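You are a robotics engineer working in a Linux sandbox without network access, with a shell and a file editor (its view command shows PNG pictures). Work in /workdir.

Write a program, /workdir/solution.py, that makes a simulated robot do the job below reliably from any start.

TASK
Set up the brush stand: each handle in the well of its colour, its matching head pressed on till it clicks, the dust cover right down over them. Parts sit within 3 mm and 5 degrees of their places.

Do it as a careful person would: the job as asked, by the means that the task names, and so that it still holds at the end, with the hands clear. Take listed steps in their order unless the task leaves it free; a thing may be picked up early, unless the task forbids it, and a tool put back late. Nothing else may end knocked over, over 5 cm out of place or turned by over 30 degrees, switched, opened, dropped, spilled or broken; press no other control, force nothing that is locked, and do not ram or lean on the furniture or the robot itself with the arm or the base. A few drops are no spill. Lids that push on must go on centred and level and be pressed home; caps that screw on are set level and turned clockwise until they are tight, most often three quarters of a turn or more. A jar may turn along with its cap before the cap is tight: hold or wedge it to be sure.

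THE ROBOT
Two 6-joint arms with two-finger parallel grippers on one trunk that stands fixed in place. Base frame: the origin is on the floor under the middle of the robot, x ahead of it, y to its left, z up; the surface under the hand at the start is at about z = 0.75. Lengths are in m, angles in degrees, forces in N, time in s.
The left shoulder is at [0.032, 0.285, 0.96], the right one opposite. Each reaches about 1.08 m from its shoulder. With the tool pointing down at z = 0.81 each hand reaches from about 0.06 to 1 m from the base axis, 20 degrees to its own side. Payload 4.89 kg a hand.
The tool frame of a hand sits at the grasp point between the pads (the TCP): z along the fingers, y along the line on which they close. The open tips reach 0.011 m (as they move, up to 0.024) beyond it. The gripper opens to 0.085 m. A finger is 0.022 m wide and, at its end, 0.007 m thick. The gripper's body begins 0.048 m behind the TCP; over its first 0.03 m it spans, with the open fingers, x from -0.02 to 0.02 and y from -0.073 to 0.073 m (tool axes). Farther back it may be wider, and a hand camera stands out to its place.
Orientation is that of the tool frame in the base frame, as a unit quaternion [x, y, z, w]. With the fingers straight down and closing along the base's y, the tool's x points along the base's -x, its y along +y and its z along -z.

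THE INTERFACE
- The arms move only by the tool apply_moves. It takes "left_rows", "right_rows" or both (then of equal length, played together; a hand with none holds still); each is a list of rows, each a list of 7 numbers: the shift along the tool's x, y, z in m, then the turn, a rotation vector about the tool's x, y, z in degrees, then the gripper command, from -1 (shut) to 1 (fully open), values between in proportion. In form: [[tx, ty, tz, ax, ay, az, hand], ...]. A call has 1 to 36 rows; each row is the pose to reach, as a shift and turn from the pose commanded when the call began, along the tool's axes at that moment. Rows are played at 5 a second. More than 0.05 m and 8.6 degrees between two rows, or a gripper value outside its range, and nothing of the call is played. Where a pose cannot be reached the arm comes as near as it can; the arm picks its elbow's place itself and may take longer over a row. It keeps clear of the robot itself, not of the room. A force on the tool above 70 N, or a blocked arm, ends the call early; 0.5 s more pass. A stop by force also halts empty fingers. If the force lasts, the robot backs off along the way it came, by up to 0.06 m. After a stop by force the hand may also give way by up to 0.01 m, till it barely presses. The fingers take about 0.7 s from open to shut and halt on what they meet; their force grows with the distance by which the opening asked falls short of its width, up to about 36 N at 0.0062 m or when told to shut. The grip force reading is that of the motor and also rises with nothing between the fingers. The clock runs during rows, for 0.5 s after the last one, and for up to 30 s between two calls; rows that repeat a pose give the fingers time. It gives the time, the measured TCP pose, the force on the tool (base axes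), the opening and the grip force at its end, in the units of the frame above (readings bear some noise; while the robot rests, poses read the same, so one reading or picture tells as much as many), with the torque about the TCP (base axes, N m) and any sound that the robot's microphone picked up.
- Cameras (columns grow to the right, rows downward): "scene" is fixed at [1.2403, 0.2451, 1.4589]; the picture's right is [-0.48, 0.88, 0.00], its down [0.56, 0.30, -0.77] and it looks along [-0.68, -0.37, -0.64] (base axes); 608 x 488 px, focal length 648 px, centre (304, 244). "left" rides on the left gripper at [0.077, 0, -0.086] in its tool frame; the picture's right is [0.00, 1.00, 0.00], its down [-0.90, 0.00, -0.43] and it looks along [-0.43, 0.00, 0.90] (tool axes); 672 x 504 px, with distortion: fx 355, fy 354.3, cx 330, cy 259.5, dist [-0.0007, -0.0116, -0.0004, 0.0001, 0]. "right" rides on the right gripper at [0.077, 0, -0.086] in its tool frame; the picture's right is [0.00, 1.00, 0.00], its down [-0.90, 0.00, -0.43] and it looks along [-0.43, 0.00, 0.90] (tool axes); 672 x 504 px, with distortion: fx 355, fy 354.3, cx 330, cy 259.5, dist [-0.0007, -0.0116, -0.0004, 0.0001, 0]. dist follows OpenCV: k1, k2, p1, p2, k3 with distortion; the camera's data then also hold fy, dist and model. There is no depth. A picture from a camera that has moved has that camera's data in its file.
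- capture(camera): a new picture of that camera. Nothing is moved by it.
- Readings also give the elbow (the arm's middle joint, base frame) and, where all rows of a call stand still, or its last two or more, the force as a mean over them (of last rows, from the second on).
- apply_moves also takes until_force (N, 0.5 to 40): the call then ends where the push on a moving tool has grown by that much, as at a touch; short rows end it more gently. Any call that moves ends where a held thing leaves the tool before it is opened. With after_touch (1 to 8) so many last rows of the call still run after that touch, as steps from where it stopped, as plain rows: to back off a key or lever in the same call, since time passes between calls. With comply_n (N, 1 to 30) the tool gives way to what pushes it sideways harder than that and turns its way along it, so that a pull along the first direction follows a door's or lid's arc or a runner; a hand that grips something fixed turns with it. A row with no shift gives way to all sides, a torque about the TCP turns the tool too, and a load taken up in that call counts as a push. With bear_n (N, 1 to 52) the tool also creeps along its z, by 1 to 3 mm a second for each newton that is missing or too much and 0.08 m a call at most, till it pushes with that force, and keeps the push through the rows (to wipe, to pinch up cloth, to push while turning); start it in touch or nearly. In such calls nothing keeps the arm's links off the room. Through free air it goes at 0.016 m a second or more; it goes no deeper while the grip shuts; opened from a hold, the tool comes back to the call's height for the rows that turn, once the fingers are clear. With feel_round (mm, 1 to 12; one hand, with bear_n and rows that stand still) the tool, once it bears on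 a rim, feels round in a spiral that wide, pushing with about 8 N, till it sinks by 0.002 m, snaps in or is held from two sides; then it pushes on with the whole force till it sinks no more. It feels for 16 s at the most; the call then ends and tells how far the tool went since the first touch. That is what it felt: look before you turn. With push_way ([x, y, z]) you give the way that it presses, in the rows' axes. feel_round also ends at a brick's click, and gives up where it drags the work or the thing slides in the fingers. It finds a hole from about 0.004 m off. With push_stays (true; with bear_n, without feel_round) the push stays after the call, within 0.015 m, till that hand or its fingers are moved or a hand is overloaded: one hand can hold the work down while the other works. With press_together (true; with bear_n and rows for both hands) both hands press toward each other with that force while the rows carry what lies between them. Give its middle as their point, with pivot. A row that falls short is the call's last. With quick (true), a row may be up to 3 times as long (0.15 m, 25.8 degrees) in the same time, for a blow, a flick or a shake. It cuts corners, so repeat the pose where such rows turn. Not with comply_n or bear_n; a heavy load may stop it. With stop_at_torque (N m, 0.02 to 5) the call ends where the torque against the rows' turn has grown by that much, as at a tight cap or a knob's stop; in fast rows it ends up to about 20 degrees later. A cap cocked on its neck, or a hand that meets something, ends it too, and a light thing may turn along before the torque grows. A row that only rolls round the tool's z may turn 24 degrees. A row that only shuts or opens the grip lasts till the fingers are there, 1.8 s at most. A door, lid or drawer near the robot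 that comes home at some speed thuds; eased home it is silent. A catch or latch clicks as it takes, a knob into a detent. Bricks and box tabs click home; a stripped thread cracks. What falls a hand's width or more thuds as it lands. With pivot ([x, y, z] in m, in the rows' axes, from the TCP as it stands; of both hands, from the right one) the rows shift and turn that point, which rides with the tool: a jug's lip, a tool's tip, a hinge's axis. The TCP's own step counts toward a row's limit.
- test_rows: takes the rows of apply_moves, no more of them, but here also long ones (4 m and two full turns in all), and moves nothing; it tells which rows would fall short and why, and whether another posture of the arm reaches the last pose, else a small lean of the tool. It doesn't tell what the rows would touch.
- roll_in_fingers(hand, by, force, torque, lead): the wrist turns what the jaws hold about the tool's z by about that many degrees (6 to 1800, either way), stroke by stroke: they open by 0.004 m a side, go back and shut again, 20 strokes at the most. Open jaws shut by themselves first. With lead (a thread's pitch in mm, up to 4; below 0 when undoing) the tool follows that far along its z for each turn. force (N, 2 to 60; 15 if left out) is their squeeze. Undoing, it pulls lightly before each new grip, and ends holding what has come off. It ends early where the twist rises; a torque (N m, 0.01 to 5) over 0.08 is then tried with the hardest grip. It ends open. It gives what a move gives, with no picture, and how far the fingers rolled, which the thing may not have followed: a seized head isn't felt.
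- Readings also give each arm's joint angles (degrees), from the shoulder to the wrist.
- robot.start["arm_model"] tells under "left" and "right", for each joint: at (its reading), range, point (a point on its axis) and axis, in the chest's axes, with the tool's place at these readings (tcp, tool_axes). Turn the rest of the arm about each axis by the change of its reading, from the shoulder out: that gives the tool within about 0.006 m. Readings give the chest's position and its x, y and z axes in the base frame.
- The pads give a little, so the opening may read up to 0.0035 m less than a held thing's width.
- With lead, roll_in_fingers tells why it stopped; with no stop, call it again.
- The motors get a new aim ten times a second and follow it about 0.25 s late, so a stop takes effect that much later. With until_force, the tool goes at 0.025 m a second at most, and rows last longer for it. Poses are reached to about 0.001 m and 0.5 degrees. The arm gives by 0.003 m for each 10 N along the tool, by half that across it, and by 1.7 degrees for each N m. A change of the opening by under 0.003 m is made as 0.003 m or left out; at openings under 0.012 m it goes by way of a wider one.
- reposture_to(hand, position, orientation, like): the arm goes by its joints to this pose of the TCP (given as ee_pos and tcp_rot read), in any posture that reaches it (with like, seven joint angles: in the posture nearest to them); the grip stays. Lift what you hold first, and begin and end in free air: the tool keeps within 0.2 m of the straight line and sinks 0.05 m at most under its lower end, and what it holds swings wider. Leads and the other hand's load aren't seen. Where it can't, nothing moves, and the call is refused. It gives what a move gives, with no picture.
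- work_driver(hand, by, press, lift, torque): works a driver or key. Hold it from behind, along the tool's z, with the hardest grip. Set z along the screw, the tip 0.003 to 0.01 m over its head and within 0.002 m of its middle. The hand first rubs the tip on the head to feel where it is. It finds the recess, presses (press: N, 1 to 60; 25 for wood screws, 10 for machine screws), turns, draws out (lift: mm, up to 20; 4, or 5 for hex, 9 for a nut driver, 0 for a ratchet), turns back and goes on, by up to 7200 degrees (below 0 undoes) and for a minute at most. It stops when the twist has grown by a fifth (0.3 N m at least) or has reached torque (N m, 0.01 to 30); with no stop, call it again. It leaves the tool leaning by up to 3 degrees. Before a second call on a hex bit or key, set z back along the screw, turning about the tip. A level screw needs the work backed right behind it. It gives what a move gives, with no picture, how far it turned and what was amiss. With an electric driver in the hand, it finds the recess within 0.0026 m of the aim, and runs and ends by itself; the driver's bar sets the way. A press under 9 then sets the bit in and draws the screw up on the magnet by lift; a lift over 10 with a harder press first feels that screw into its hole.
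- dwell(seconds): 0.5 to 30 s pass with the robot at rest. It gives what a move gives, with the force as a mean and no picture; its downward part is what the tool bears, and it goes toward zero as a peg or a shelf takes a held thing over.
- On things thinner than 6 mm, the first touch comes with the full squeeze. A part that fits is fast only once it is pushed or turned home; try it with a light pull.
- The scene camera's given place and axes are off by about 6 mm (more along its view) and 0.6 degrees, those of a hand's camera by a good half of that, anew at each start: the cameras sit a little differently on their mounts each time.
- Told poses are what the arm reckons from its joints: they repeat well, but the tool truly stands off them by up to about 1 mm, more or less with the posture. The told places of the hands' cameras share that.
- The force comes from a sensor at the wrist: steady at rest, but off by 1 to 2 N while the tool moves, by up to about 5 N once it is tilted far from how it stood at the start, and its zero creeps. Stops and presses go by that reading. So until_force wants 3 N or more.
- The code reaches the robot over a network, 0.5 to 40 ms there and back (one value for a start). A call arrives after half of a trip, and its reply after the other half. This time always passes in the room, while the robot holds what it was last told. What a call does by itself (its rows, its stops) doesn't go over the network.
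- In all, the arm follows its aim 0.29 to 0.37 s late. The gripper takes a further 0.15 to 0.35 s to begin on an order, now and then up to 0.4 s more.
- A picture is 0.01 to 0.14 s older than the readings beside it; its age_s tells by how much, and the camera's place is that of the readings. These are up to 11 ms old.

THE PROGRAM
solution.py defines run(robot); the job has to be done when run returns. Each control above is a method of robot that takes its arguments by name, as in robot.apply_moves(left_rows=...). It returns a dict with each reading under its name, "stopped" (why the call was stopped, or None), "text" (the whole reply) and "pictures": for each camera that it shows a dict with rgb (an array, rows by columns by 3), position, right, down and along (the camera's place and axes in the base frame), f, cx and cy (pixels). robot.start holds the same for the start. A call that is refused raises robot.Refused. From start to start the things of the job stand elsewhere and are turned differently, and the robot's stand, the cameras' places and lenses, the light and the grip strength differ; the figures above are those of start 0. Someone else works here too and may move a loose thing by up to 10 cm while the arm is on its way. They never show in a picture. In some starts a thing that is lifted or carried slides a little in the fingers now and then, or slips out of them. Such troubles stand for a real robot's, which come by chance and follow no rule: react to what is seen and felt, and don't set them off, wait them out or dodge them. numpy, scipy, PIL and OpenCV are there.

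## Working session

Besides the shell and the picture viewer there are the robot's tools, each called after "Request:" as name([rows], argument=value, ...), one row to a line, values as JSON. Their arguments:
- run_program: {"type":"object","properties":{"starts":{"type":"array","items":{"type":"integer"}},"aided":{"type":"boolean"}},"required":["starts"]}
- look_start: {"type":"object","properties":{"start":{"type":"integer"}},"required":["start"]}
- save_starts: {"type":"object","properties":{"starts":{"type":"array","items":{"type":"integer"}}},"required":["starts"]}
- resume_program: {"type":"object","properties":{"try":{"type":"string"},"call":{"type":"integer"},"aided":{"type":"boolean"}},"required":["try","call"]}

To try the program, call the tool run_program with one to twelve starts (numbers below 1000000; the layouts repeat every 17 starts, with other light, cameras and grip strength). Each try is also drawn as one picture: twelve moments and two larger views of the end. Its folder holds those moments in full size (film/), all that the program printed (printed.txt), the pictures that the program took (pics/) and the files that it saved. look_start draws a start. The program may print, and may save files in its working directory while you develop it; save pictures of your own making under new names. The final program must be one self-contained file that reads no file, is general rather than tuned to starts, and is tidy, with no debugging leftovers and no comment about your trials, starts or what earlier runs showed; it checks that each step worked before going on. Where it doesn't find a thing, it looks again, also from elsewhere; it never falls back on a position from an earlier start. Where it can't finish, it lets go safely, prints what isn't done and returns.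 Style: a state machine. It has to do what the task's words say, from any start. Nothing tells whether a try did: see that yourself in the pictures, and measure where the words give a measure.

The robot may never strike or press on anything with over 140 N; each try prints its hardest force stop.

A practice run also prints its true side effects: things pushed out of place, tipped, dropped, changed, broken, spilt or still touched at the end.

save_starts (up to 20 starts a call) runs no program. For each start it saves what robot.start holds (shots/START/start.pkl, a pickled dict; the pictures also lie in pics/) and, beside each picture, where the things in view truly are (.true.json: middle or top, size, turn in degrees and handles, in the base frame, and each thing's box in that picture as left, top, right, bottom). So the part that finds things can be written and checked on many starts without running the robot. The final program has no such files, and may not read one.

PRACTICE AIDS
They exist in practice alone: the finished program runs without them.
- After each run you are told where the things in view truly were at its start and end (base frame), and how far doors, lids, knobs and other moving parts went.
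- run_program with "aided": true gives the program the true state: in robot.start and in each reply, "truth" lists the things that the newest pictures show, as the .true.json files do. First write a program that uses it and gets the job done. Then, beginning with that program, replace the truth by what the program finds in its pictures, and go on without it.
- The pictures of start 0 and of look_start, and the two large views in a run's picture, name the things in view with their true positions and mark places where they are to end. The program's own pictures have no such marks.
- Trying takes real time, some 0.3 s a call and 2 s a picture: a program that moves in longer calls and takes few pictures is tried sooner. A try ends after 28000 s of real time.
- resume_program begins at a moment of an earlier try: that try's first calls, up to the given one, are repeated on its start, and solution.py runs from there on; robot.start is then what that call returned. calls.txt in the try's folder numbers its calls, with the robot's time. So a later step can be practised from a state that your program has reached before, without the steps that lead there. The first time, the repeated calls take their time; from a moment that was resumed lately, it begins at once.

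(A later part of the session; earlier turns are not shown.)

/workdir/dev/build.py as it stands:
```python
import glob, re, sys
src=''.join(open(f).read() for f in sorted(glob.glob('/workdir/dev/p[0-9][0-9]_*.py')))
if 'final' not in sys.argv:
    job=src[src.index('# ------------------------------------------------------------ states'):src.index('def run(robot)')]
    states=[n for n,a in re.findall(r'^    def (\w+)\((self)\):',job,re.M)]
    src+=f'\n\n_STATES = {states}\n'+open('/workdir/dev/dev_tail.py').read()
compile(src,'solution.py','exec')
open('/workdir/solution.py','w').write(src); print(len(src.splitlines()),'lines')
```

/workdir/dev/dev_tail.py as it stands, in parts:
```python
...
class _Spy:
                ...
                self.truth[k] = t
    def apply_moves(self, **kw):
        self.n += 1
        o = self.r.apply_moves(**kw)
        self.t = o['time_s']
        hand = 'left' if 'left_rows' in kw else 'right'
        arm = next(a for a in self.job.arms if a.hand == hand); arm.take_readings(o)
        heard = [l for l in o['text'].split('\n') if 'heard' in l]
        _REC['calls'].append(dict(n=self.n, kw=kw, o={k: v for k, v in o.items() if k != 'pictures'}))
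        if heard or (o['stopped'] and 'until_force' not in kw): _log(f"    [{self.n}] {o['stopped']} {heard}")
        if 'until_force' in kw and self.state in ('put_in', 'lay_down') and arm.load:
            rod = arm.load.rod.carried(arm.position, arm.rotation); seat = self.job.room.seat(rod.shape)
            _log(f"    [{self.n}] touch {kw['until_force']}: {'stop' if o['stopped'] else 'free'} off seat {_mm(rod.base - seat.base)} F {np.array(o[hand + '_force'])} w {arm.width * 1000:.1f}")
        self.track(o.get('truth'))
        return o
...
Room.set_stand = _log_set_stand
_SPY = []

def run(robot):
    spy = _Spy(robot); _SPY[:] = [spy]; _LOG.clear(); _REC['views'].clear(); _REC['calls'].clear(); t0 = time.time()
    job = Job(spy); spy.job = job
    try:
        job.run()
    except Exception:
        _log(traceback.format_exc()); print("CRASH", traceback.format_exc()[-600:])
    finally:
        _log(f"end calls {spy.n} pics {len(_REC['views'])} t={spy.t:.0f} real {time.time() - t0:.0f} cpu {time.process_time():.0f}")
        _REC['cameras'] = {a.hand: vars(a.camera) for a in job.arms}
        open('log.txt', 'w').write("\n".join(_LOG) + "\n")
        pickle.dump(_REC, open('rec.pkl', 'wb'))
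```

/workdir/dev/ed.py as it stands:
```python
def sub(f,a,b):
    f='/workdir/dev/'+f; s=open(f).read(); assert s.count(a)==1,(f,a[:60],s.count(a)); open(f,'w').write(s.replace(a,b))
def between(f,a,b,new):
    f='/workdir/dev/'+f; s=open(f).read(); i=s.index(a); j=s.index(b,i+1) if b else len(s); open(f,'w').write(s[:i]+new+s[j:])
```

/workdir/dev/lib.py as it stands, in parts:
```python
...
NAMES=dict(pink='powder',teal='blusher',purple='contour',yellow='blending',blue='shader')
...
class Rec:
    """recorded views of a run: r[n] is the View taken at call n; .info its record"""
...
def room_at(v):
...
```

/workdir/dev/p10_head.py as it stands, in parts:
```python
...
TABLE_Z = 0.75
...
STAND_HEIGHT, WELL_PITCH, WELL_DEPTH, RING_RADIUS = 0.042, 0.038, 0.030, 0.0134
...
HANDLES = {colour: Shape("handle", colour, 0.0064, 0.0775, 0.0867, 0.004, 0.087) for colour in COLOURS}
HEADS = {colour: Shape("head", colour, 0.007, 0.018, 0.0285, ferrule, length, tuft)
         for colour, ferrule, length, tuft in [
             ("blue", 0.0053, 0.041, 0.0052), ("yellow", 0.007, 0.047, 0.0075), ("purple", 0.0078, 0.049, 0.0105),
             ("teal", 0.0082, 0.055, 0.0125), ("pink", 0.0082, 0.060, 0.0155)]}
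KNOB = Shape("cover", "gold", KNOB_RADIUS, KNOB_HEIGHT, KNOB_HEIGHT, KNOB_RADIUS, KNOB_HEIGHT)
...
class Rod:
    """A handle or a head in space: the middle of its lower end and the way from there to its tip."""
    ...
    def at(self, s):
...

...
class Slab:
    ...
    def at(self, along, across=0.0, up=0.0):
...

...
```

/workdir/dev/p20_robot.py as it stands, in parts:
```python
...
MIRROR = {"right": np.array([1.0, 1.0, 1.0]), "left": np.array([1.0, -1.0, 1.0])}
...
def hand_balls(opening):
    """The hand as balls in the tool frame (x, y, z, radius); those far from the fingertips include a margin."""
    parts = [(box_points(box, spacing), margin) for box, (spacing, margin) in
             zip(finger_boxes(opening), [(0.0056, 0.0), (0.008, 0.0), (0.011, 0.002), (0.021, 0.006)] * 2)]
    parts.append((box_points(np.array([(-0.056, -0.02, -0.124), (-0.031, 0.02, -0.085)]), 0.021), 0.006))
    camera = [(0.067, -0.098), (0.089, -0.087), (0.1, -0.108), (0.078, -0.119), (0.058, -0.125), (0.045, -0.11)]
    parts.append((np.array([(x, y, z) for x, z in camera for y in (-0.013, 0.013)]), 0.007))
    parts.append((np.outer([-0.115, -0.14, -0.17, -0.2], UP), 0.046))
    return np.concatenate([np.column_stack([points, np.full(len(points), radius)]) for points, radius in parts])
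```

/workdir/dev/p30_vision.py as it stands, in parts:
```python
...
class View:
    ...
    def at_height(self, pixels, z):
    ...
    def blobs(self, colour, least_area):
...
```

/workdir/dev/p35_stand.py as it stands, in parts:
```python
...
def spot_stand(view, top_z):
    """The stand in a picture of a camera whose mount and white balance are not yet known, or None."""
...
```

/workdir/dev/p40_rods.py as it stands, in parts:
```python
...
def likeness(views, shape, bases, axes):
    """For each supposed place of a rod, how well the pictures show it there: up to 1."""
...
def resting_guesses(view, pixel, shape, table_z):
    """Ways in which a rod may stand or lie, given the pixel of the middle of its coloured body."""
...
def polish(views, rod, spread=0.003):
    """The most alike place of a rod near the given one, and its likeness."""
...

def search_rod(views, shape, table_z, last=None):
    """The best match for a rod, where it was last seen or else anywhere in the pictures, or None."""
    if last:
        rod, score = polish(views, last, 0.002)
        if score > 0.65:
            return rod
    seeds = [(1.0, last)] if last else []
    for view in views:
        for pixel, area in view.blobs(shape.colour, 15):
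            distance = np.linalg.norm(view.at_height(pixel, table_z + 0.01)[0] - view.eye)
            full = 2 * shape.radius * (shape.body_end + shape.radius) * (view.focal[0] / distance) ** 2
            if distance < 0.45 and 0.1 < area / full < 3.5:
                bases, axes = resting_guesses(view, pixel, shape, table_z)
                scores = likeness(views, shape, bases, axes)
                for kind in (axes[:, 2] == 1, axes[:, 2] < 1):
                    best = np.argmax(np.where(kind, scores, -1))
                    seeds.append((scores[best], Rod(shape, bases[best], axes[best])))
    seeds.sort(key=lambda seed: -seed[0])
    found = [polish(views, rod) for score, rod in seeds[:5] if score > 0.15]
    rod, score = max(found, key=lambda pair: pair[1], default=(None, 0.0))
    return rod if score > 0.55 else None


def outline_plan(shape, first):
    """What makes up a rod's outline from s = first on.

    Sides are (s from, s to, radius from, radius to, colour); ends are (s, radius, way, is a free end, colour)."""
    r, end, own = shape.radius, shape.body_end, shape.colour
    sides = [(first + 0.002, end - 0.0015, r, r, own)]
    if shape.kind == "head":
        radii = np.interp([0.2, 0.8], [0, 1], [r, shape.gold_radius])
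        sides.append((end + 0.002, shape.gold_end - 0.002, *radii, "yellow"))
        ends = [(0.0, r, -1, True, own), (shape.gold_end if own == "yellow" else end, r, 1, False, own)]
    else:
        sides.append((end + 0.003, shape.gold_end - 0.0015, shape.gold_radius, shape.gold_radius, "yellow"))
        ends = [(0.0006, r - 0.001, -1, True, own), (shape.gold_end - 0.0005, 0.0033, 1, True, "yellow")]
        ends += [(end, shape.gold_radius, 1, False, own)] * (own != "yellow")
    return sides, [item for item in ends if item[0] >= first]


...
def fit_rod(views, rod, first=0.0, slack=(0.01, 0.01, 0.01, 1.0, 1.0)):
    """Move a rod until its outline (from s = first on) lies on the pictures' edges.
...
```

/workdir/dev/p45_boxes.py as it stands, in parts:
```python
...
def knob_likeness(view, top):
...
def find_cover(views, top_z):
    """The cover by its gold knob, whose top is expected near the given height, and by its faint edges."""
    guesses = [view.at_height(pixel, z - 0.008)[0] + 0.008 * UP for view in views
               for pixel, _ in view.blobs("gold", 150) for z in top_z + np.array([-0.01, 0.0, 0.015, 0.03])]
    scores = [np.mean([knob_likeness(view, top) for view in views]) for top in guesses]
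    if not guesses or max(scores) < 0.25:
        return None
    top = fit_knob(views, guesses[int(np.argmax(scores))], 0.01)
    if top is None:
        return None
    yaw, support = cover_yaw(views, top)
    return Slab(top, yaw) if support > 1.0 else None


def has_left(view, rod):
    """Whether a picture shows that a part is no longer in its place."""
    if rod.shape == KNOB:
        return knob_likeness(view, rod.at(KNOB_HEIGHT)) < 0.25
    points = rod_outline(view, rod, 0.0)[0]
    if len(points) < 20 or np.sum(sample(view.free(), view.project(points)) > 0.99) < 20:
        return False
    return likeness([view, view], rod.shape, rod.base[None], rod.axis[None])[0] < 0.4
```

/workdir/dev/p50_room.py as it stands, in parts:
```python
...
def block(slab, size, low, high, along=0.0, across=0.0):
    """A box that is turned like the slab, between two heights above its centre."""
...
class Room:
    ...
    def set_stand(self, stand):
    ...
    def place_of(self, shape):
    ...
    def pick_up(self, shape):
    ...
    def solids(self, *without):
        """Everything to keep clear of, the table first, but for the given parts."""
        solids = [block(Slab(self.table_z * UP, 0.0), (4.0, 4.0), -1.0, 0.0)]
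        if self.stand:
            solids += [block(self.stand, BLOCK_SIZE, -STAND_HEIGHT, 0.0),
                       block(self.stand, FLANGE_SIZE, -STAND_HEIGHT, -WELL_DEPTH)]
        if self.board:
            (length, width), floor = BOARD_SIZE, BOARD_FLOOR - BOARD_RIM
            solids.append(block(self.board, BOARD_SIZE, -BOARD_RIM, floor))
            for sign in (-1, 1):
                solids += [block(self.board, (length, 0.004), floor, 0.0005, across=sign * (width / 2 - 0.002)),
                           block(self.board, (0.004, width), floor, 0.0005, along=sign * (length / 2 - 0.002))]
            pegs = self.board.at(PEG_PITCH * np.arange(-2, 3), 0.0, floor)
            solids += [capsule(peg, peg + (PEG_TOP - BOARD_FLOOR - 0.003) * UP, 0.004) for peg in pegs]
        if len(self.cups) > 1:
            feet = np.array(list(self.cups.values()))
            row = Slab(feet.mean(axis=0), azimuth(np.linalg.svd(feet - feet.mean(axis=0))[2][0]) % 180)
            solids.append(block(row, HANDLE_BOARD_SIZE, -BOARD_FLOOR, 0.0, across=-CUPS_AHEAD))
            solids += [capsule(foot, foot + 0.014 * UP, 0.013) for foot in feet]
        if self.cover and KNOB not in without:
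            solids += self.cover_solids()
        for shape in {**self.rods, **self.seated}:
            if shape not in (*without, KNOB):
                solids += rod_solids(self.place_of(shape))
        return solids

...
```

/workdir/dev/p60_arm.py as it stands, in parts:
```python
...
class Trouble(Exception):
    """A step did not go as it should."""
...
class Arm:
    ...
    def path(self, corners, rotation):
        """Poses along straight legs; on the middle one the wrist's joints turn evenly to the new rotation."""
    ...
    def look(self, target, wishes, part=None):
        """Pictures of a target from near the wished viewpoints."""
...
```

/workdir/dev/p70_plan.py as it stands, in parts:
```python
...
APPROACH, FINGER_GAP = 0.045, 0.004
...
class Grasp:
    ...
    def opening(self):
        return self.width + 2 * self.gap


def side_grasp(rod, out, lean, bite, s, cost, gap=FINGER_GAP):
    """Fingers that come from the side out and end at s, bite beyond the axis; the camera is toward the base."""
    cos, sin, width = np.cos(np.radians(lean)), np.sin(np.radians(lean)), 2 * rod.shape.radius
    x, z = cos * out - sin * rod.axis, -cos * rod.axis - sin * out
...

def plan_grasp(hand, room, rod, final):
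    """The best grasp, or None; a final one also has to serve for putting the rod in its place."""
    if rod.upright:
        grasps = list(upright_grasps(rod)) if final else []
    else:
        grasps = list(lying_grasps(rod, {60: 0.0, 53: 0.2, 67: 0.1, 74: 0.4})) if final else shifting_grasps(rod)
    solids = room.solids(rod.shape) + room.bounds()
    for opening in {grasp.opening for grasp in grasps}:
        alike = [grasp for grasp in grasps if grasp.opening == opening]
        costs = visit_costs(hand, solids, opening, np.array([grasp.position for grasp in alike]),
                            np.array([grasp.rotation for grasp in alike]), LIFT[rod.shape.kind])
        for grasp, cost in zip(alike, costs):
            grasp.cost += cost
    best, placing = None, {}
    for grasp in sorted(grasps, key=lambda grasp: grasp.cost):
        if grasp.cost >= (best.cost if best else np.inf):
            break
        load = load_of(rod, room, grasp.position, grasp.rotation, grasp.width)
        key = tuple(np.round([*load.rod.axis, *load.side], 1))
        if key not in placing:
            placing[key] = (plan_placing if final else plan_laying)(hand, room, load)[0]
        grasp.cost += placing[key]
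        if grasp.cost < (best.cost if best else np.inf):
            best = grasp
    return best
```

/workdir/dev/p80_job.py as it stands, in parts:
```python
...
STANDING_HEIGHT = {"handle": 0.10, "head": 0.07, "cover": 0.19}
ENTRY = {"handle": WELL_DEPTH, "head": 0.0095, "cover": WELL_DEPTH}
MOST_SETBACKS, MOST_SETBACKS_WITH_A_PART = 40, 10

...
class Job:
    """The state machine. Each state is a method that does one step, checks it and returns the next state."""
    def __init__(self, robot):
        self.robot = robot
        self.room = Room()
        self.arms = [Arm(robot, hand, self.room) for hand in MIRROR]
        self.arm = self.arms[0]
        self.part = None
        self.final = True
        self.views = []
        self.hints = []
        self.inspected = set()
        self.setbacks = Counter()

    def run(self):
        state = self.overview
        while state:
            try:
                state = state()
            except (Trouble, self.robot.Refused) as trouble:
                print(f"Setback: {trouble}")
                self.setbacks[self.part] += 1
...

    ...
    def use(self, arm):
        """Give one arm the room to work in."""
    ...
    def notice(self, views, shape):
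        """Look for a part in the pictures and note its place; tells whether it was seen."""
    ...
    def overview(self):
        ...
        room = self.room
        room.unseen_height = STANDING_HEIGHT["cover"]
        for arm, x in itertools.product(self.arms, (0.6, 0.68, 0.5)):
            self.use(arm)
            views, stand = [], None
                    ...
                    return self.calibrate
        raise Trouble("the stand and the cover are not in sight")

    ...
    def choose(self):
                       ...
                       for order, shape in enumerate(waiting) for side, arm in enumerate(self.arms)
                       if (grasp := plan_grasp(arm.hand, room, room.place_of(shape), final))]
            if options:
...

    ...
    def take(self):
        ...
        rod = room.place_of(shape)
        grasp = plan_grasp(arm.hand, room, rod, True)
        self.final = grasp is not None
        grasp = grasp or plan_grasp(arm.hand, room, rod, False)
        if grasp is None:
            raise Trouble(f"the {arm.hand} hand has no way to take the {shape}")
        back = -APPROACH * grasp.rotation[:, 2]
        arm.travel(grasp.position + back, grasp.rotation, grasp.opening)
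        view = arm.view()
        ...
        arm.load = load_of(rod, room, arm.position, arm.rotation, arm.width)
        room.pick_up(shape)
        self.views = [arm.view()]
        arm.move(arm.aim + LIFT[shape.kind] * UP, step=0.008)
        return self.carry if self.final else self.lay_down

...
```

```bash
cd /workdir/dev && python3 - <<'E'
from ed import *
sub('p20_robot.py','(0.008, 0.0)','(0.0048, 0.0)')
sub('p50_room.py','''block(self.board, (length, 0.004), floor, 0.0005, across=sign * (width / 2 - 0.002)),
                           block(self.board, (0.004, width), floor, 0.0005, along=sign * (length / 2 - 0.002))]''','''block(self.board, (length, 0.005), floor, 0.0005, across=sign * (width / 2 - 0.0022)),
                           block(self.board, (0.005, width), floor, 0.0005, along=sign * (length / 2 - 0.0022))]''')
E
cat >> lib.py <<'E'
def key_of(sh): return 'dust cover' if sh==KNOB else 'handle#'+sh.colour if sh.kind=='handle' else NAMES[sh.colour]+' brush head'
def groups(r,states):
    out=[];last=None
    for n,i in r.info.items():
        if i['state'] in states:
            if last and n-last[0]<=3 and last[1]==(i['state'],i['part']) and len(out[-1])<3: out[-1].append(n)
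            else: out.append([n])
            last=(n,(i['state'],i['part']))
    return out
E
cat > t_false.py <<'E'
from lib import *
rows=[]
for run in sys.argv[1:]:
    r=Rec(run)
    for g in groups(r,('survey',))[:5]:
        V=[r[n] for n in g]; T=V[-1].info['truth']; room=room_at(V[-1])
        for sh in [*HANDLES.values(),*HEADS.values()]:
            if sh in room.seated: continue
            rod=search_rod(V,sh,room.table_z); t=T.get(key_of(sh))
            if rod is None: continue
            per=[likeness([v,v],sh,rod.base[None],rod.axis[None])[0] for v in V]; sc=likeness(V,sh,rod.base[None],rod.axis[None])[0]
            f=fit_rod(V,rod,0.036*(sh.kind=='handle' and rod.upright)); m=f[0] if f else rod
            e=np.linalg.norm(m.at(sh.length/2)-t['centre'])*1000 if t else -1
            rows.append((e,run,g[0],str(sh),sc,np.array(per),f and f[1]*1000,min(np.linalg.norm(v.eye-rod.base) for v in V)))
ok=[x for x in rows if 0<=x[0]<4]
print(len(ok),'good: score',np.percentile([x[4] for x in ok],[0,10,50]),'2nd view',np.percentile([np.sort(x[5])[-2] for x in ok],[0,10,50]),'sd',np.percentile([x[6] or 99 for x in ok],[50,90,100]))
for x in rows:
    if not 0<=x[0]<4: print(f'{x[0]:.0f}',*x[1:4],f'{x[4]:.2f}',x[5],x[6] and round(x[6],1),f'{x[7]:.2f}')
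E
python3 t_false.py 010_start0 010_start1 010_start2
python3 - <<'E'
import sys; sys.path.insert(0,'/workdir/dev')
from lib import *
r=Rec('010_start2'); v=r[215]; room=room_at(v)
for h in ('right','left'):
  for fin in (True,False):
    g=plan_grasp(h,room,room.rods[HEADS['yellow']],fin); print(h,fin,g and (g.position.round(4).tolist(),g.lean,g.width,g.gap,g.cost))
E
```

```text
29 good: score [0.77 0.82 0.9 ] 2nd view [0.62 0.78 0.88] sd [0.29 0.37 0.42]
11 010_start1 28 purple handle 0.73 [-0.03  0.    0.96] 0.5 0.23
421 010_start1 28 yellow head 0.58 [ 0.09  0.84 -0.  ] 0.9 0.23
455 010_start1 35 yellow handle 0.64 [0.03 0.78 0.21] 2.0 0.19
301 010_start1 221 yellow head 0.69 [0.75 0.   0.  ] 6.3 0.30
right True ([0.7951, -0.2452, 0.779], 74, 0.014, 0.002, np.float64(2.3942850028387257))
right False ([0.7947, -0.2452, 0.7789], 75, 0.014, 0.002, np.float64(2.1139198079705235))
left True None
left False None
```

```bash
cd /workdir/dev && python3 - <<'E'
from ed import *
between('p40_rods.py','def search_rod(','def outline_plan','''def second_best(scores):
    """What two pictures agree on, where there are two."""
    return sorted(scores)[-2:][0]


def agreement(views, rod):
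    return second_best([likeness([view, view], rod.shape, rod.base[None], rod.axis[None])[0] for view in views])


def search_rod(views, shape, table_z, last=None):
    """The best match for a rod, where it was last seen or else anywhere in the pictures, or None."""
    if last:
        rod, score = polish(views, last, 0.002)
        if score > 0.65 and agreement(views, rod) > 0.55:
            return rod
    seeds = [(1.0, last)] if last else []
    for view in views:
        for pixel, area in view.blobs(shape.colour, 15):
            distance = np.linalg.norm(view.at_height(pixel, table_z + 0.01)[0] - view.eye)
            full = 2 * shape.radius * (shape.body_end + shape.radius) * (view.focal[0] / distance) ** 2
            if distance < 0.45 and 0.1 < area / full < 3.5:
                bases, axes = resting_guesses(view, pixel, shape, table_z)
                scores = likeness(views, shape, bases, axes)
                for kind in (axes[:, 2] == 1, axes[:, 2] < 1):
                    best = np.argmax(np.where(kind, scores, -1))
                    seeds.append((scores[best], Rod(shape, bases[best], axes[best])))
    seeds.sort(key=lambda seed: -seed[0])
    found = [polish(views, rod) for score, rod in seeds[:8] if score > 0.15]
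    found = [(rod, score) for rod, score in found if score > 0.55 and agreement(views, rod) > 0.42]
    return max(found, key=lambda pair: pair[1], default=[None])[0]


''')
sub('p45_boxes.py','scores = [np.mean([knob_likeness(view, top) for view in views]) for top in guesses]\n    if not guesses or max(scores) < 0.25:','scores = [second_best([knob_likeness(view, top) for view in views]) for top in guesses]\n    if not guesses or max(scores) < 0.2:')
sub('p45_boxes.py','return likeness([view, view], rod.shape, rod.base[None], rod.axis[None])[0] < 0.4','return agreement([view], rod) < 0.4')
between('p80_job.py','        for arm, x in itertools.product(self.arms, (0.6','        raise Trouble("the stand and the cover','''        for x, arm in itertools.product((0.83, 0.93, 0.72), self.arms):
            self.use(arm)
            views, stand = [], None
            for y in (-0.08, 0.1, -0.25, 0.28):
                views += arm.look(np.array([x, y, TABLE_Z + 0.1]) * MIRROR[arm.hand], [(0, 15, 0.35)])
                if views and not stand and (stand := spot_stand(views[-1], TABLE_Z + STAND_HEIGHT)):
                    room.set_stand(stand)
                    for view in views:
                        view.maps.clear()
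                if stand and any(self.notice([view], KNOB) for view in reversed(views)):
                    room.unseen_height = STANDING_HEIGHT["handle"]
                    return self.calibrate
''')
sub('p70_plan.py','''def plan_grasp(hand, room, rod, final):
    """The best grasp, or None; a final one also has to serve for putting the rod in its place."""''','''def plan_grasp(hand, room, rod, final, failed=()):
    """The best grasp that is unlike the failed ones, or None; a final one also serves to put the rod in its place."""''')
sub('p70_plan.py','''            grasp.cost += cost
''','''            grasp.cost += cost + 1.5 * sum(grasp.likeness(other) for other in failed)
''')
sub('p70_plan.py','''        return self.width + 2 * self.gap
''','''        return self.width + 2 * self.gap

    def likeness(self, other):
        apart = np.linalg.norm(self.position - other.position) / 0.006
        return np.exp(-apart ** 2 - (np.linalg.norm(self.rotation - other.rotation) / 0.3) ** 2)
''')
sub('p80_job.py','''        self.views = []
''','''        self.views = []
        self.failed_grasps = []
''')
sub('p80_job.py','room.place_of(shape), final))]','room.place_of(shape), final, self.failed_grasps))]')
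sub('p80_job.py','''        grasp = plan_grasp(arm.hand, room, rod, True)
''','''        grasp = plan_grasp(arm.hand, room, rod, True, self.failed_grasps)
''')
sub('p80_job.py','plan_grasp(arm.hand, room, rod, False)','plan_grasp(arm.hand, room, rod, False, self.failed_grasps)')
sub('p80_job.py','''        back = -APPROACH * grasp.rotation[:, 2]
''','''        self.failed_grasps.append(grasp)
        back = -APPROACH * grasp.rotation[:, 2]
''')
sub('p80_job.py','''        room.pick_up(shape)
''','''        room.pick_up(shape)
        self.failed_grasps.pop()
''')
E
python3 build.py
```

```text
1912 lines
```

Request:
run_program(starts=[2,3,4,5,6,7], aided=true)

```text
start 2: the program ran to its end; ended at 495 s after 243 calls; force stops 0; side effects: none; picture: runs/011_start2/film.png
truly, at the start (base frame, m): brush stand middle [0.898, -0.156, 0.771], turned -94.0 degrees; brush handle middle [0.745, 0.118, 0.801], turned 88.0 degrees; brush handle middle [0.75, 0.244, 0.801], turned 88.0 degrees; brush handle middle [0.744, 0.076, 0.801], turned 88.0 degrees; brush handle middle [0.747, 0.16, 0.801], turned 88.0 degrees; brush handle middle [0.748, 0.202, 0.801], turned 88.0 degrees; dust cover middle [0.837, 0.157, 0.843], turned 88.0 degrees; powder brush head middle [0.769, -0.333, 0.788], turned 92.0 degrees; blusher brush head middle [0.795, -0.503, 0.766], turned -124.0 degrees; contour brush head middle [0.77, -0.375, 0.782], turned 92.0 degrees; blending brush head middle [0.807, -0.245, 0.757], turned 93.0 degrees; shader brush head middle [0.782, -0.41, 0.765], turned -13.0 degrees; brush head board middle [0.77, -0.375, 0.758], turned -88.0 degrees; handle board middle [0.797, 0.158, 0.765], turned -92.0 degrees
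truly, at the end (base frame, m): brush stand middle [0.898, -0.156, 0.771], turned -94.0 degrees; brush handle middle [0.903, -0.08, 0.805], turned 74.0 degrees; brush handle middle [0.901, -0.118, 0.805], turned 68.0 degrees; brush handle middle [0.898, -0.156, 0.805], turned 64.0 degrees; brush handle middle [0.895, -0.194, 0.805], turned 82.0 degrees; brush handle middle [0.893, -0.232, 0.805], turned 72.0 degrees; dust cover middle [0.898, -0.156, 0.847], turned 86.0 degrees; powder brush head middle [0.903, -0.08, 0.87], turned 72.0 degrees; blusher brush head middle [0.901, -0.118, 0.867], turned 144.0 degrees; contour brush head middle [0.898, -0.156, 0.864], turned 56.0 degrees; blending brush head middle [0.895, -0.194, 0.863], turned 167.0 degrees; brush head board middle [0.77, -0.375, 0.758], turned -88.0 degrees
truly, parts that move: pencil drawer slides from 0 (shut) to 190 (open) mm: 68 at the start, 68 to 68 on the way, 68 at the end; top desk drawer slides from 0 (shut) to 343 (open) mm: 0 at the start, 0 to 0 on the way, 0 at the end
The brush stand is set up.

start 3: the program ran to its end; ended at 718 s after 345 calls; force stops 0; side effects: pressed on desk with the arm or base; picture: runs/011_start3/film.png
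truly, at the start (base frame, m): brush stand middle [0.892, -0.142, 0.771], turned 98.0 degrees; brush handle middle [0.74, 0.181, 0.801], turned 86.0 degrees; brush handle middle [0.748, 0.307, 0.801], turned 86.0 degrees; brush handle middle [0.737, 0.139, 0.801], turned 86.0 degrees; brush handle middle [0.743, 0.223, 0.801], turned 86.0 degrees; brush handle middle [0.746, 0.265, 0.801], turned 86.0 degrees; dust cover middle [0.833, 0.217, 0.843], turned 86.0 degrees; powder brush head middle [0.769, -0.231, 0.788], turned 101.0 degrees; blusher brush head middle [0.793, -0.355, 0.785], turned 101.0 degrees; contour brush head middle [0.777, -0.272, 0.782], turned 101.0 degrees; blending brush head middle [0.761, -0.19, 0.781], turned 101.0 degrees; shader brush head middle [0.84, -0.337, 0.757], turned 129.0 degrees; brush head board middle [0.777, -0.272, 0.758], turned -79.0 degrees; pencil drawer middle [0.75, -0.559, 0.691], slid to 0.068 (shut 0.0, open 0.19); eyebrow pencil cap middle [0.855, -0.573, 0.755], turned 54.0 degrees; handle board middle [0.793, 0.22, 0.765], turned -94.0 degrees
truly, at the end (base frame, m): brush stand middle [0.892, -0.142, 0.771], turned 98.0 degrees; brush handle middle [0.902, -0.217, 0.805], turned 103.0 degrees; brush handle middle [0.897, -0.179, 0.805], turned 74.0 degrees; brush handle middle [0.892, -0.142, 0.805], turned 87.0 degrees; brush handle middle [0.887, -0.104, 0.805], turned 111.0 degrees; brush handle middle [0.882, -0.067, 0.805], turned 86.0 degrees; dust cover middle [0.892, -0.142, 0.847], turned 98.0 degrees; powder brush head middle [0.902, -0.217, 0.87], turned 125.0 degrees; blusher brush head middle [0.897, -0.179, 0.868], turned 109.0 degrees; contour brush head middle [0.892, -0.142, 0.864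], turned 53.0 degrees; blending brush head middle [0.887, -0.104, 0.863], turned 81.0 degrees; shader brush head middle [0.882, -0.067, 0.86], turned -38.0 degrees
truly, parts that move: pencil drawer slides from 0 (shut) to 190 (open) mm: 68 at the start, 68 to 68 on the way, 68 at the end; top desk drawer slides from 0 (shut) to 343 (open) mm: 0 at the start, 0 to 0 on the way, 0 at the end
Setback: the blue head does not go in
Setback: no way to take the yellow head
The brush stand is set up.

start 4: the program ran to its end; ended at 843 s after 524 calls; force stops 0; side effects: bs blue handle on the floor; picture: runs/011_start4/film.png
truly, at the start (base frame, m): brush stand middle [0.752, 0.07, 0.771], turned -86.0 degrees; brush handle middle [0.639, 0.321, 0.801], turned 99.0 degrees; brush handle middle [0.618, 0.445, 0.801], turned 99.0 degrees; brush handle middle [0.645, 0.279, 0.801], turned 99.0 degrees; brush handle middle [0.632, 0.362, 0.801], turned 99.0 degrees; brush handle middle [0.625, 0.403, 0.801], turned 99.0 degrees; dust cover middle [0.721, 0.376, 0.843], turned 99.0 degrees; powder brush head middle [0.635, -0.161, 0.788], turned 102.0 degrees; blusher brush head middle [0.661, -0.285, 0.785], turned 102.0 degrees; contour brush head middle [0.644, -0.202, 0.782], turned 102.0 degrees; blending brush head middle [0.664, -0.047, 0.757], turned 117.0 degrees; shader brush head middle [0.652, -0.244, 0.778], turned 102.0 degrees; handle board middle [0.681, 0.37, 0.765], turned -81.0 degrees; brush head board middle [0.644, -0.202, 0.758], turned -78.0 degrees; microfibre cloth middle [0.917, 0.393, 0.753], its own corners [[0.801, 0.502, 0.753], [0.807, 0.284, 0.754], [1.027, 0.289, 0.753], [1.021, 0.506, 0.754]], 100%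 lying open; brush pot middle [0.865, -0.075, 0.798], turned -90.0 degrees
truly, at the end (base frame, m): brush stand middle [0.752, 0.07, 0.771], turned -86.0 degrees; brush handle middle [0.639, 0.321, 0.801], turned 99.0 degrees; brush handle middle [0.618, 0.445, 0.801], turned 99.0 degrees; brush handle middle [0.645, 0.279, 0.801], turned 99.0 degrees; brush handle middle [0.632, 0.362, 0.801], turned 99.0 degrees; dust cover middle [0.721, 0.376, 0.843], turned 99.0 degrees; powder brush head middle [0.635, -0.161, 0.788], turned 102.0 degrees; blusher brush head middle [0.661, -0.285, 0.785], turned 102.0 degrees; contour brush head middle [0.644, -0.202, 0.782], turned 102.0 degrees; blending brush head middle [0.664, -0.047, 0.757], turned 117.0 degrees; shader brush head middle [0.652, -0.244, 0.778], turned 102.0 degrees; handle board middle [0.681, 0.37, 0.765], turned -81.0 degrees; eyebrow pencil cap middle [0.705, -0.473, 0.755], turned 54.0 degrees; eyeliner brush middle [0.704, -0.567, 0.753], turned -37.0 degrees; pencil drawer middle [0.6, -0.459, 0.691], slid to 0.068 (shut 0.0, open 0.19); eyebrow pencil middle [0.732, -0.488, 0.755], turned 58.0 degrees
truly, parts that move: pencil drawer slides from 0 (shut) to 190 (open) mm: 68 at the start, 68 to 68 on the way, 68 at the end; top desk drawer slides from 0 (shut) to 343 (open) mm: 0 at the start, 0 to 0 on the way, 0 at the end; spray bottle trigger turns from 0 (shut) to 20 (open) degrees: -0 at the start, -0 to -0 on the way, -0 at the end
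Setback: the blue handle slipped out of the fingers
Setback: not in sight: blue handle
Setback: not in sight: blue handle
Setback: not in sight: blue handle
Setback: not in sight: blue handle
Setback: not in sight: blue handle
Setback: not in sight: blue handle
Setback: not in sight: blue handle
Setback: not in sight: blue handle
Setback: not in sight: blue handle
Not in place: blue handle, yellow handle, purple handle, teal handle, pink handle, blue head, yellow head, purple head, teal head, pink head, dust cover

start 5: the program ran to its end; ended at 447 s after 237 calls; force stops 0; side effects: none; picture: runs/011_start5/film.png
truly, at the start (base frame, m): brush stand middle [0.801, -0.123, 0.771], turned -84.0 degrees; brush handle middle [0.719, 0.111, 0.801], turned 87.0 degrees; brush handle middle [0.727, 0.236, 0.801], turned 87.0 degrees; brush handle middle [0.717, 0.069, 0.801], turned 87.0 degrees; brush handle middle [0.722, 0.153, 0.801], turned 87.0 degrees; brush handle middle [0.724, 0.194, 0.801], turned 87.0 degrees; dust cover middle [0.812, 0.147, 0.843], turned 87.0 degrees; powder brush head middle [0.727, -0.348, 0.788], turned 85.0 degrees; blusher brush head middle [0.715, -0.474, 0.785], turned 85.0 degrees; contour brush head middle [0.723, -0.39, 0.782], turned 85.0 degrees; blending brush head middle [0.731, -0.307, 0.781], turned 85.0 degrees; shader brush head middle [0.719, -0.432, 0.778], turned 85.0 degrees; handle board middle [0.772, 0.15, 0.765], turned -93.0 degrees; brush head board middle [0.723, -0.39, 0.758], turned -95.0 degrees
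truly, at the end (base frame, m): brush stand middle [0.801, -0.123, 0.771], turned -84.0 degrees; brush handle middle [0.793, -0.047, 0.805], turned 78.0 degrees; brush handle middle [0.797, -0.084, 0.805], turned 87.0 degrees; brush handle middle [0.8, -0.122, 0.805], turned 69.0 degrees; brush handle middle [0.805, -0.161, 0.805], turned 88.0 degrees; brush handle middle [0.808, -0.198, 0.805], turned 94.0 degrees; dust cover middle [0.801, -0.122, 0.847], turned 95.0 degrees; powder brush head middle [0.793, -0.047, 0.87], turned 76.0 degrees; blusher brush head middle [0.798, -0.084, 0.868], turned 92.0 degrees; contour brush head middle [0.8, -0.122, 0.864], turned 82.0 degrees; blending brush head middle [0.805, -0.161, 0.864], turned 123.0 degrees; shader brush head middle [0.808, -0.198, 0.861], turned 103.0 degrees; brush head board middle [0.722, -0.39, 0.758], turned -95.0 degrees
truly, parts that move: top desk drawer slides from 0 (shut) to 343 (open) mm: 0 at the start, 0 to 0 on the way, 0 at the end; pencil drawer slides from 0 (shut) to 190 (open) mm: 68 at the start, 68 to 68 on the way, 68 at the end
The brush stand is set up.

start 6: the program ran to its end; ended at 558 s after 292 calls; force stops 0; side effects: none; picture: runs/011_start6/film.png
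truly, at the start (base frame, m): brush stand middle [0.89, 0.022, 0.771], turned -88.0 degrees; brush handle middle [0.79, 0.222, 0.801], turned 91.0 degrees; brush handle middle [0.789, 0.348, 0.801], turned 91.0 degrees; brush handle middle [0.791, 0.18, 0.801], turned 91.0 degrees; brush handle middle [0.79, 0.264, 0.801], turned 91.0 degrees; brush handle middle [0.789, 0.306, 0.801], turned 91.0 degrees; dust cover middle [0.88, 0.265, 0.843], turned 91.0 degrees; powder brush head middle [0.796, -0.188, 0.788], turned 91.0 degrees; blusher brush head middle [0.798, -0.314, 0.785], turned 91.0 degrees; contour brush head middle [0.796, -0.23, 0.782], turned 91.0 degrees; blending brush head middle [0.749, -0.147, 0.757], turned -173.0 degrees; shader brush head middle [0.779, -0.267, 0.765], turned -87.0 degrees; brush head board middle [0.796, -0.23, 0.758], turned -89.0 degrees; handle board middle [0.84, 0.264, 0.765], turned -89.0 degrees
truly, at the end (base frame, m): brush stand middle [0.89, 0.022, 0.771], turned -88.0 degrees; brush handle middle [0.888, 0.097, 0.805], turned 99.0 degrees; brush handle middle [0.889, 0.06, 0.805], turned 86.0 degrees; brush handle middle [0.89, 0.022, 0.805], turned 73.0 degrees; brush handle middle [0.892, -0.016, 0.805], turned 95.0 degrees; brush handle middle [0.893, -0.054, 0.805], turned 86.0 degrees; dust cover middle [0.88, 0.265, 0.843], turned 91.0 degrees; powder brush head middle [0.796, -0.188, 0.788], turned 91.0 degrees; blusher brush head middle [0.889, 0.06, 0.867], turned 107.0 degrees; contour brush head middle [0.891, 0.022, 0.864], turned 78.0 degrees; blending brush head middle [0.892, -0.016, 0.863], turned 161.0 degrees; shader brush head middle [0.893, -0.054, 0.86], turned 166.0 degrees
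truly, parts that move: pencil drawer slides from 0 (shut) to 190 (open) mm: 68 at the start, 68 to 68 on the way, 68 at the end; top desk drawer slides from 0 (shut) to 343 (open) mm: 0 at the start, 0 to 0 on the way, 0 at the end
Setback: the yellow head slipped out of the fingers
Setback: no way to take the pink head
Setback: no way to take the pink head
Setback: no way to take the pink head
Setback: no way to take the pink head
Setback: no way to take the pink head
Setback: no way to take the pink head
Setback: no way to take the pink head
Setback: no way to take the pink head
Setback: no way to take the pink head
Setback: no way to take the pink head
Not in place: pink head, dust cover

start 7: the program did not end by itself; ended at 20945 s after 10808 calls; force stops 0; side effects: none; picture: runs/011_start7/film.png
truly, at the start (base frame, m): brush stand middle [0.827, -0.209, 0.771], turned -91.0 degrees; brush handle middle [0.705, 0.058, 0.801], turned 91.0 degrees; brush handle middle [0.702, 0.184, 0.801], turned 91.0 degrees; brush handle middle [0.706, 0.016, 0.801], turned 91.0 degrees; brush handle middle [0.704, 0.1, 0.801], turned 91.0 degrees; brush handle middle [0.703, 0.142, 0.801], turned 91.0 degrees; dust cover middle [0.794, 0.102, 0.843], turned 91.0 degrees; powder brush head middle [0.743, -0.323, 0.788], turned 90.0 degrees; blusher brush head middle [0.782, -0.455, 0.766], turned -48.0 degrees; contour brush head middle [0.743, -0.365, 0.782], turned 90.0 degrees; blending brush head middle [0.743, -0.281, 0.781], turned 90.0 degrees; shader brush head middle [0.706, -0.392, 0.757], turned -150.0 degrees; handle board middle [0.754, 0.101, 0.765], turned -89.0 degrees; brush head board middle [0.743, -0.365, 0.758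], turned -90.0 degrees
truly, at the end (base frame, m): brush stand middle [0.827, -0.209, 0.771], turned -91.0 degrees; brush handle middle [0.829, -0.133, 0.805], turned 81.0 degrees; brush handle middle [0.828, -0.171, 0.805], turned 76.0 degrees; brush handle middle [0.827, -0.209, 0.805], turned 73.0 degrees; brush handle middle [0.826, -0.247, 0.805], turned 93.0 degrees; brush handle middle [0.826, -0.285, 0.805], turned 91.0 degrees; dust cover middle [0.794, 0.102, 0.843], turned 91.0 degrees; powder brush head middle [0.829, -0.133, 0.87], turned 90.0 degrees; blusher brush head middle [0.722, -0.186, 0.76], turned -2.0 degrees; contour brush head middle [0.827, -0.209, 0.864], turned 52.0 degrees; blending brush head middle [0.826, -0.247, 0.863], turned 140.0 degrees; shader brush head middle [0.706, -0.392, 0.757], turned -148.0 degrees; brush head board middle [0.743, -0.365, 0.758], turned -90.0 degrees; brush pot middle [0.965, -0.275, 0.798], turned -90.0 degrees; swatch tile middle [0.995, -0.08, 0.757], turned -86.0 degrees; vanity tray middle [0.995, -0.08, 0.761], turned -90.0 degrees
truly, parts that move: pencil drawer slides from 0 (shut) to 190 (open) mm: 68 at the start, 68 to 68 on the way, 68 at the end; top desk drawer slides from 0 (shut) to 343 (open) mm: 0 at the start, 0 to 0 on the way, 0 at the end
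```

```bash
cd /workdir; df -h /workdir | tail -1; ls runs/011_start7 | head; du -sh runs/011_start7; python3 dev/brief.py 011_start[2-6] 26
```

```text
/dev/vda        252G  3.5G   78G   5% /
calls.txt
film
film.png
pics
printed.txt
solution.py
1.2G	runs/011_start7
== 011_start2 end calls 243 pics 83 t=495 real 496 cpu 24
[192] t=388 put_in pink head r
  [196] TRUE MOVED powder brush head: by [-4.  1.  0.] to [0.903, -0.08, 0.87] yaw 72.0->72.0 tilt 3->1 tcp [0.886, -0.074, 0.857]
== 011_start3 end calls 345 pics 99 t=718 real 749 cpu 28
[55] t=100 put_in blue handle r
  [60] touch 5.0: stop off seat [-0.9  0.1  0.1] F [ 1.2 -1.3 -0.1] w 12.8
[148] t=288 put_in blue head r
  [155] touch 6.0: free off seat [-0.9  1.6  7.5] F [ 1.8 -1.6  0.9] w 14.1
  [157] touch 32.0: stop off seat [ 2.2  3.3 12.1] F [ 1. -1. -1.] w 14.1
  [160] touch 6.0: stop off seat [4.3 0.3 9.6] F [ 1.1 -1.7  1.6] w 14.1
  [163] touch 6.0: stop off seat [0.2 1.9 7. ] F [ 2.  -2.1  2.1] w 14.1
  [164] TRUE MOVED handle#blue: by [ 2.  1. 12.] to [0.883, -0.065, 0.818] yaw 94.0->95.0 tilt 1->2 tcp [0.865, -0.056, 0.867]
  [165] touch 32.0: stop off seat [ 2.6  3.3 21. ] F [ 2.1 -2.1  0.1] w 14.1
  [165] TRUE MOVED handle#blue: by [ -2.  -2. -13.] to [0.881, -0.067, 0.805] yaw 95.0->92.0 tilt 2->0 tcp [0.866, -0.055, 0.87]
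  [168] touch 6.0: stop off seat [-0.5 -0.2  6.7] F [ 1.7 -1.9  2.5] w 14.1
  [170] touch 32.0: stop off seat [ 2.5  2.  23.6] F [ 1.6 -1.4  0.1] w 14.1
  [173] touch 6.0: stop off seat [3.2 2.5 9.7] F [ 1.2 -1.7  2.1] w 14.1
  [176] touch 6.0: stop off seat [ 0.6 -0.7  6.6] F [ 1.8 -1.5  1.9] w 14.1
  [177] TRUE MOVED handle#blue: by [ 1.  0. 13.] to [0.882, -0.067, 0.818] yaw 92.0->91.0 tilt 0->2 tcp [0.865, -0.059, 0.867]
  [178] touch 32.0: stop off seat [ 3.3 -0.1 21.2] F [ 2.  -1.7 -0.1] w 14.1
  [178] TRUE MOVED handle#blue: by [ -1.   1. -13.] to [0.881, -0.066, 0.805] yaw 91.0->89.0 tilt 2->0 tcp [0.866, -0.059, 0.87]
  [181] touch 6.0: free off seat [-2.   2.2  8.3] F [ 1.3 -1.6  0.6] w 14.1
  [183] touch 32.0: stop off seat [ 2.3  3.9 14.1] F [ 1.4 -1.3  0. ] w 14.1
  [186] touch 6.0: stop off seat [ 6.2 -0.7  9.7] F [ 1.4 -2.2  1.8] w 14.1
  [189] touch 6.0: stop off seat [-1.1  2.9  9.3] F [ 1.8 -1.4  1.4] w 14.1
  [192] touch 6.0: stop off seat [-2.7 -0.   6.6] F [ 2.  -1.6  2.9] w 14.1
  [193] TRUE MOVED handle#blue: by [ 0.  0. 11.] to [0.881, -0.066, 0.816] yaw 89.0->88.0 tilt 0->1 tcp [0.861, -0.057, 0.865]
  [194] touch 32.0: stop off seat [-0.6  1.7 17.2] F [ 1.4 -1.7 -0.4] w 14.1
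  [197] touch 6.0: stop off seat [2.9 0.8 7.7] F [ 0.8 -1.6  0.4] w 14.1
  [197] TRUE MOVED handle#blue: by [-1.  0. -8.] to [0.883, -0.066, 0.807] yaw 89.0->89.0 tilt 4->3 tcp [0.866, -0.058, 0.857]
... 9 more
== 011_start4 end calls 524 pics 240 t=843 real 771 cpu 39
[53] t=92 carry blue handle r
  [54] TRUE in hand: tool [146.4  -9.7  78.8] world [ -48.   -15.7 -158.7] tilt 88 (thought 1)
  [54] !! Trouble: the blue handle slipped out of the fingers
[54] t=96 recover blue handle r
  [55] None ['heard: thud, thud']
  [55] TRUE MOVED handle#blue: by [ 169. -599. -754.] to [0.853, -0.541, 0.008] yaw 39.0->-171.0 tilt 88->90 tcp [0.722, 0.072, 0.946]
[55] t=98 survey blue handle r
  [56] TRUE MOVED handle#blue: by [  46. -423.   -1.] to [0.899, -0.964, 0.007] yaw -171.0->-131.0 tilt 90->90 tcp [0.644, -0.025, 0.901]
  [58] TRUE MOVED handle#blue: by [-14. -17.   0.] to [0.885, -0.981, 0.007] yaw -131.0->-131.0 tilt 90->90 tcp [0.712, 0.068, 0.95]
  [107] !! Trouble: not in sight: blue handle
[107] t=180 survey blue handle r
  [159] !! Trouble: not in sight: blue handle
[159] t=262 survey blue handle r
  [211] !! Trouble: not in sight: blue handle
[211] t=345 survey blue handle r
  [263] !! Trouble: not in sight: blue handle
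[263] t=427 survey blue handle r
  [315] !! Trouble: not in sight: blue handle
[315] t=509 survey blue handle r
  [367] !! Trouble: not in sight: blue handle
[367] t=591 survey blue handle r
  [419] !! Trouble: not in sight: blue handle
[419] t=674 survey blue handle r
  [471] !! Trouble: not in sight: blue handle
[471] t=756 survey blue handle r
  [523] !! Trouble: not in sight: blue handle
== 011_start5 end calls 237 pics 81 t=447 real 458 cpu 25
[39] t=68 locate blue handle r
  saw blue handle err [0.8 0.6 3.1] tilt 0/0
[43] t=77 take blue handle r
  saw blue handle err [0.7 0.4 3.2] tilt 0/0
  [48] TRUE in hand: tool [2.2 0.3 0.7] world [-0.7  0.3 -2.2] tilt 0 (thought 0)
[49] t=86 carry blue handle r
  stand change [-0.6 -0.6  1.9] -0.20 err [-0.6  0.   2.4] -0.6
[55] t=102 locate yellow handle r
  saw yellow handle err [-0.1 -0.6  3.2] tilt 0/0
[59] t=109 take yellow handle r
  saw yellow handle err [-0.1 -0.5  3.3] tilt 0/0
[71] t=133 locate purple handle r
  saw purple handle err [ 0.2 -0.   3.2] tilt 0/0
[75] t=140 take purple handle r
  saw purple handle err [ 0.3 -0.2  3.2] tilt 0/0
  [80] TRUE in hand: tool [2.  0.5 2.5] world [-0.3  0.5 -3.2] tilt 0 (thought 0)
[87] t=162 locate teal handle r
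  saw teal handle err [0.1 0.6 3.4] tilt 0/0
[91] t=169 take teal handle r
  saw teal handle err [0.  0.4 3.4] tilt 0/0
[103] t=195 locate pink handle r
  saw pink handle err [ 0.7 -0.4  2.9] tilt 0/0
[107] t=201 take pink handle r
  saw pink handle err [ 0.7 -0.5  3. ] tilt 0/0
  [112] TRUE in hand: tool [ 2.3 -0.2  2. ] world [-0.7 -0.2 -3. ] tilt 0 (thought 0)
[142] t=265 locate yellow head r
... 5 more
== 011_start6 end calls 292 pics 108 t=558 real 567 cpu 31
[192] t=379 lay_down yellow head r
  [195] touch 4.0: stop off seat [-107.     7.8  -80.9] F [-0.9  0.   1.4] w 47.3
[210] t=418 carry yellow head r
  [211] TRUE in hand: tool [ 13.6 -17.8  46.3] world [-13.5  25.8 -42.4] tilt 88 (thought 80)
  [211] !! Trouble: the yellow head slipped out of the fingers
[232] t=458 put_in yellow head r
  [237] !! Trouble: no way to take the pink head
[237] t=474 survey pink head r
  [243] !! Trouble: no way to take the pink head
[243] t=482 survey pink head r
  [249] !! Trouble: no way to take the pink head
[249] t=491 survey pink head r
  [255] !! Trouble: no way to take the pink head
[255] t=500 survey pink head r
  [261] !! Trouble: no way to take the pink head
[261] t=509 survey pink head r
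  [267] !! Trouble: no way to take the pink head
[267] t=518 survey pink head r
  [273] !! Trouble: no way to take the pink head
[273] t=527 survey pink head r
  [279] !! Trouble: no way to take the pink head
[279] t=536 survey pink head r
  [285] !! Trouble: no way to take the pink head
[285] t=545 survey pink head r
  [291] !! Trouble: no way to take the pink head
```

```bash
cd /workdir
cd dev && python3 - <<'E'
from ed import *
sub('dev_tail.py','''    def apply_moves(self, **kw):
        self.n += 1
''','''    def apply_moves(self, **kw):
        self.n += 1
        if self.n > 750 or time.time() - _T0[0] > 1500: raise RuntimeError("dev limit")
''')
sub('dev_tail.py','_SPY = []\n','_SPY = []\n_T0 = [time.time()]\n')
sub('dev_tail.py','t0 = time.time()\n    job = Job','t0 = _T0[0] = time.time()\n    job = Job')
sub('p80_job.py','''        state = self.overview
        while state:
            try:''','''        state, steps = self.overview, 0
        while state:
            steps += 1
            if steps > MOST_STEPS:
                state = self.give_up
            try:''')
sub('p80_job.py','MOST_SETBACKS, MOST_SETBACKS_WITH_A_PART = 40, 10','MOST_STEPS, MOST_SETBACKS, MOST_SETBACKS_WITH_A_PART = 220, 25, 9')
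E
python3 build.py; cd ..; find runs/011_start7/pics -name '*.png' | sort -V | tail -n +200 | xargs rm; sed -n '1,12p' runs/011_start5/log.txt | cut -c1-140; grep -n -A12 "take blue handle" runs/011_start4/log.txt | cut -c1-200 | head -14; python3 - <<'E'
import sys; sys.path.insert(0,'/workdir/dev')
from lib import *
r=Rec('011_start3')
for n in (155,156,157):
    c=r.calls[n]; t=c['o']['text']; print(n,c['kw'].get('until_force'),len(c['kw']['right_rows']),np.array(c['kw']['right_rows'][-1][:3])*1000,c['o']['right_ee_pos'],c['o']['right_elbow'],c['o']['right_joint angles'] if 'right_joint angles' in c['o'] else '',c['o']['stopped'])
print(r.calls[156]['o']['text'][-500:])
E
```

```text
1917 lines
[0] t=0 overview  r
    stand ('blue', 'yellow', 'purple', 'teal', 'pink') err [-5.6 -1.5  4.2] -0.5
    saw dust cover err [-3.3 -1.9  1.1] tilt 0/0 yaw 86.5/87.0
[5] t=8 calibrate  r
    stand change [ 6.   1.6 -2.4] -0.07 err [0.4 0.1 1.8] -0.6
    stand change [-0.5  0.5 -1.4] 0.25 err [-0.   0.7  0.5] -0.4
    cam right [-5.2  0.6  3.4] [-0.31, 0.14, -0.03]
    cam left [-2.5  0.6  0.1] [-0.21, -0.04, -0.14]
[26] t=44 survey  l
[39] t=68 locate blue handle r
    saw blue handle err [0.8 0.6 3.1] tilt 0/0
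[43] t=77 take blue handle r
12:[47] t=83 take blue handle r
13-    saw blue handle err [0.7 0.1 0.4] tilt 0/0
14-    [52] TRUE in hand: tool [ 0.7  0.6 -0.1] world [-0.6  0.5 -0.4] tilt 0 (thought 0)
15-[53] t=92 carry blue handle r
16-    [54] stopped in row 19 (right hand): the held thing left the tool; the commanded pose is now the measured one []
17-    [54] TRUE in hand: tool [146.4  -9.7  78.8] world [ -48.   -15.7 -158.7] tilt 88 (thought 1)
18-    [54] !! Trouble: the blue handle slipped out of the fingers
19-[54] t=96 recover blue handle r
20-    [55] None ['heard: thud, thud']
21-    [55] TRUE MOVED handle#blue: by [ 169. -599. -754.] to [0.853, -0.541, 0.008] yaw 39.0->-171.0 tilt 88->90 tcp [0.722, 0.072, 0.946]
22-[55] t=98 survey blue handle r
23-    [56] TRUE MOVED handle#blue: by [  46. -423.   -1.] to [0.899, -0.964, 0.007] yaw -171.0->-131.0 tilt 90->90 tcp [0.644, -0.025, 0.901]
24-    [58] TRUE MOVED handle#blue: by [-14. -17.   0.] to [0.885, -0.981, 0.007] yaw -131.0->-131.0 tilt 90->90 tcp [0.712, 0.068, 0.95]
155 6.0 19 [17.73 -0.51  3.72] [0.8621, -0.0571, 0.8563] [0.4182, -0.2248, 1.0789] [27.6, 73.8, 0.0, 58.4, 201.9, 139.5, 17.1] None
156 22.0 18 [16.5  -0.11  4.09] [0.8628, -0.0563, 0.8581] [0.419, -0.225, 1.0781] [27.6, 73.8, 0.0, 58.2, 202.4, 139.5, 17.1] stopped in row 6 (right hand): the arm was blocked (forearm on something outside); the commanded pose is now the measured one
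157 32.0 29 [27.98 -0.19  6.93] [0.8651, -0.0554, 0.8607] [0.419, -0.225, 1.0761] [27.6, 74.2, 0.0, 57.4, 202.7, 139.4, 17.1] stopped in row 13 (right hand): the arm was blocked (forearm on something outside); the commanded pose is now the measured one
0.0, 58.2, 202.4, 139.5, 17.1]
right_elbow: [0.419, -0.225, 1.0781]
right joints allow a turn about the tool's z of: [150.0, -190.0]
the right forearm leant on something, up to 82 N
chest position: [-0.0011, -0.0001, 0.9601]
chest axes: [[1.0, 0.0001, 0.0013], [-0.0001, 1.0, 0.0001], [-0.0013, -0.0001, 1.0]]
hardest press of base, trunk or arm so far: 83 N
stops so far: 3
stopped in row 6 (right hand): the arm was blocked (forearm on something outside); the commanded pose is now the measured one
```

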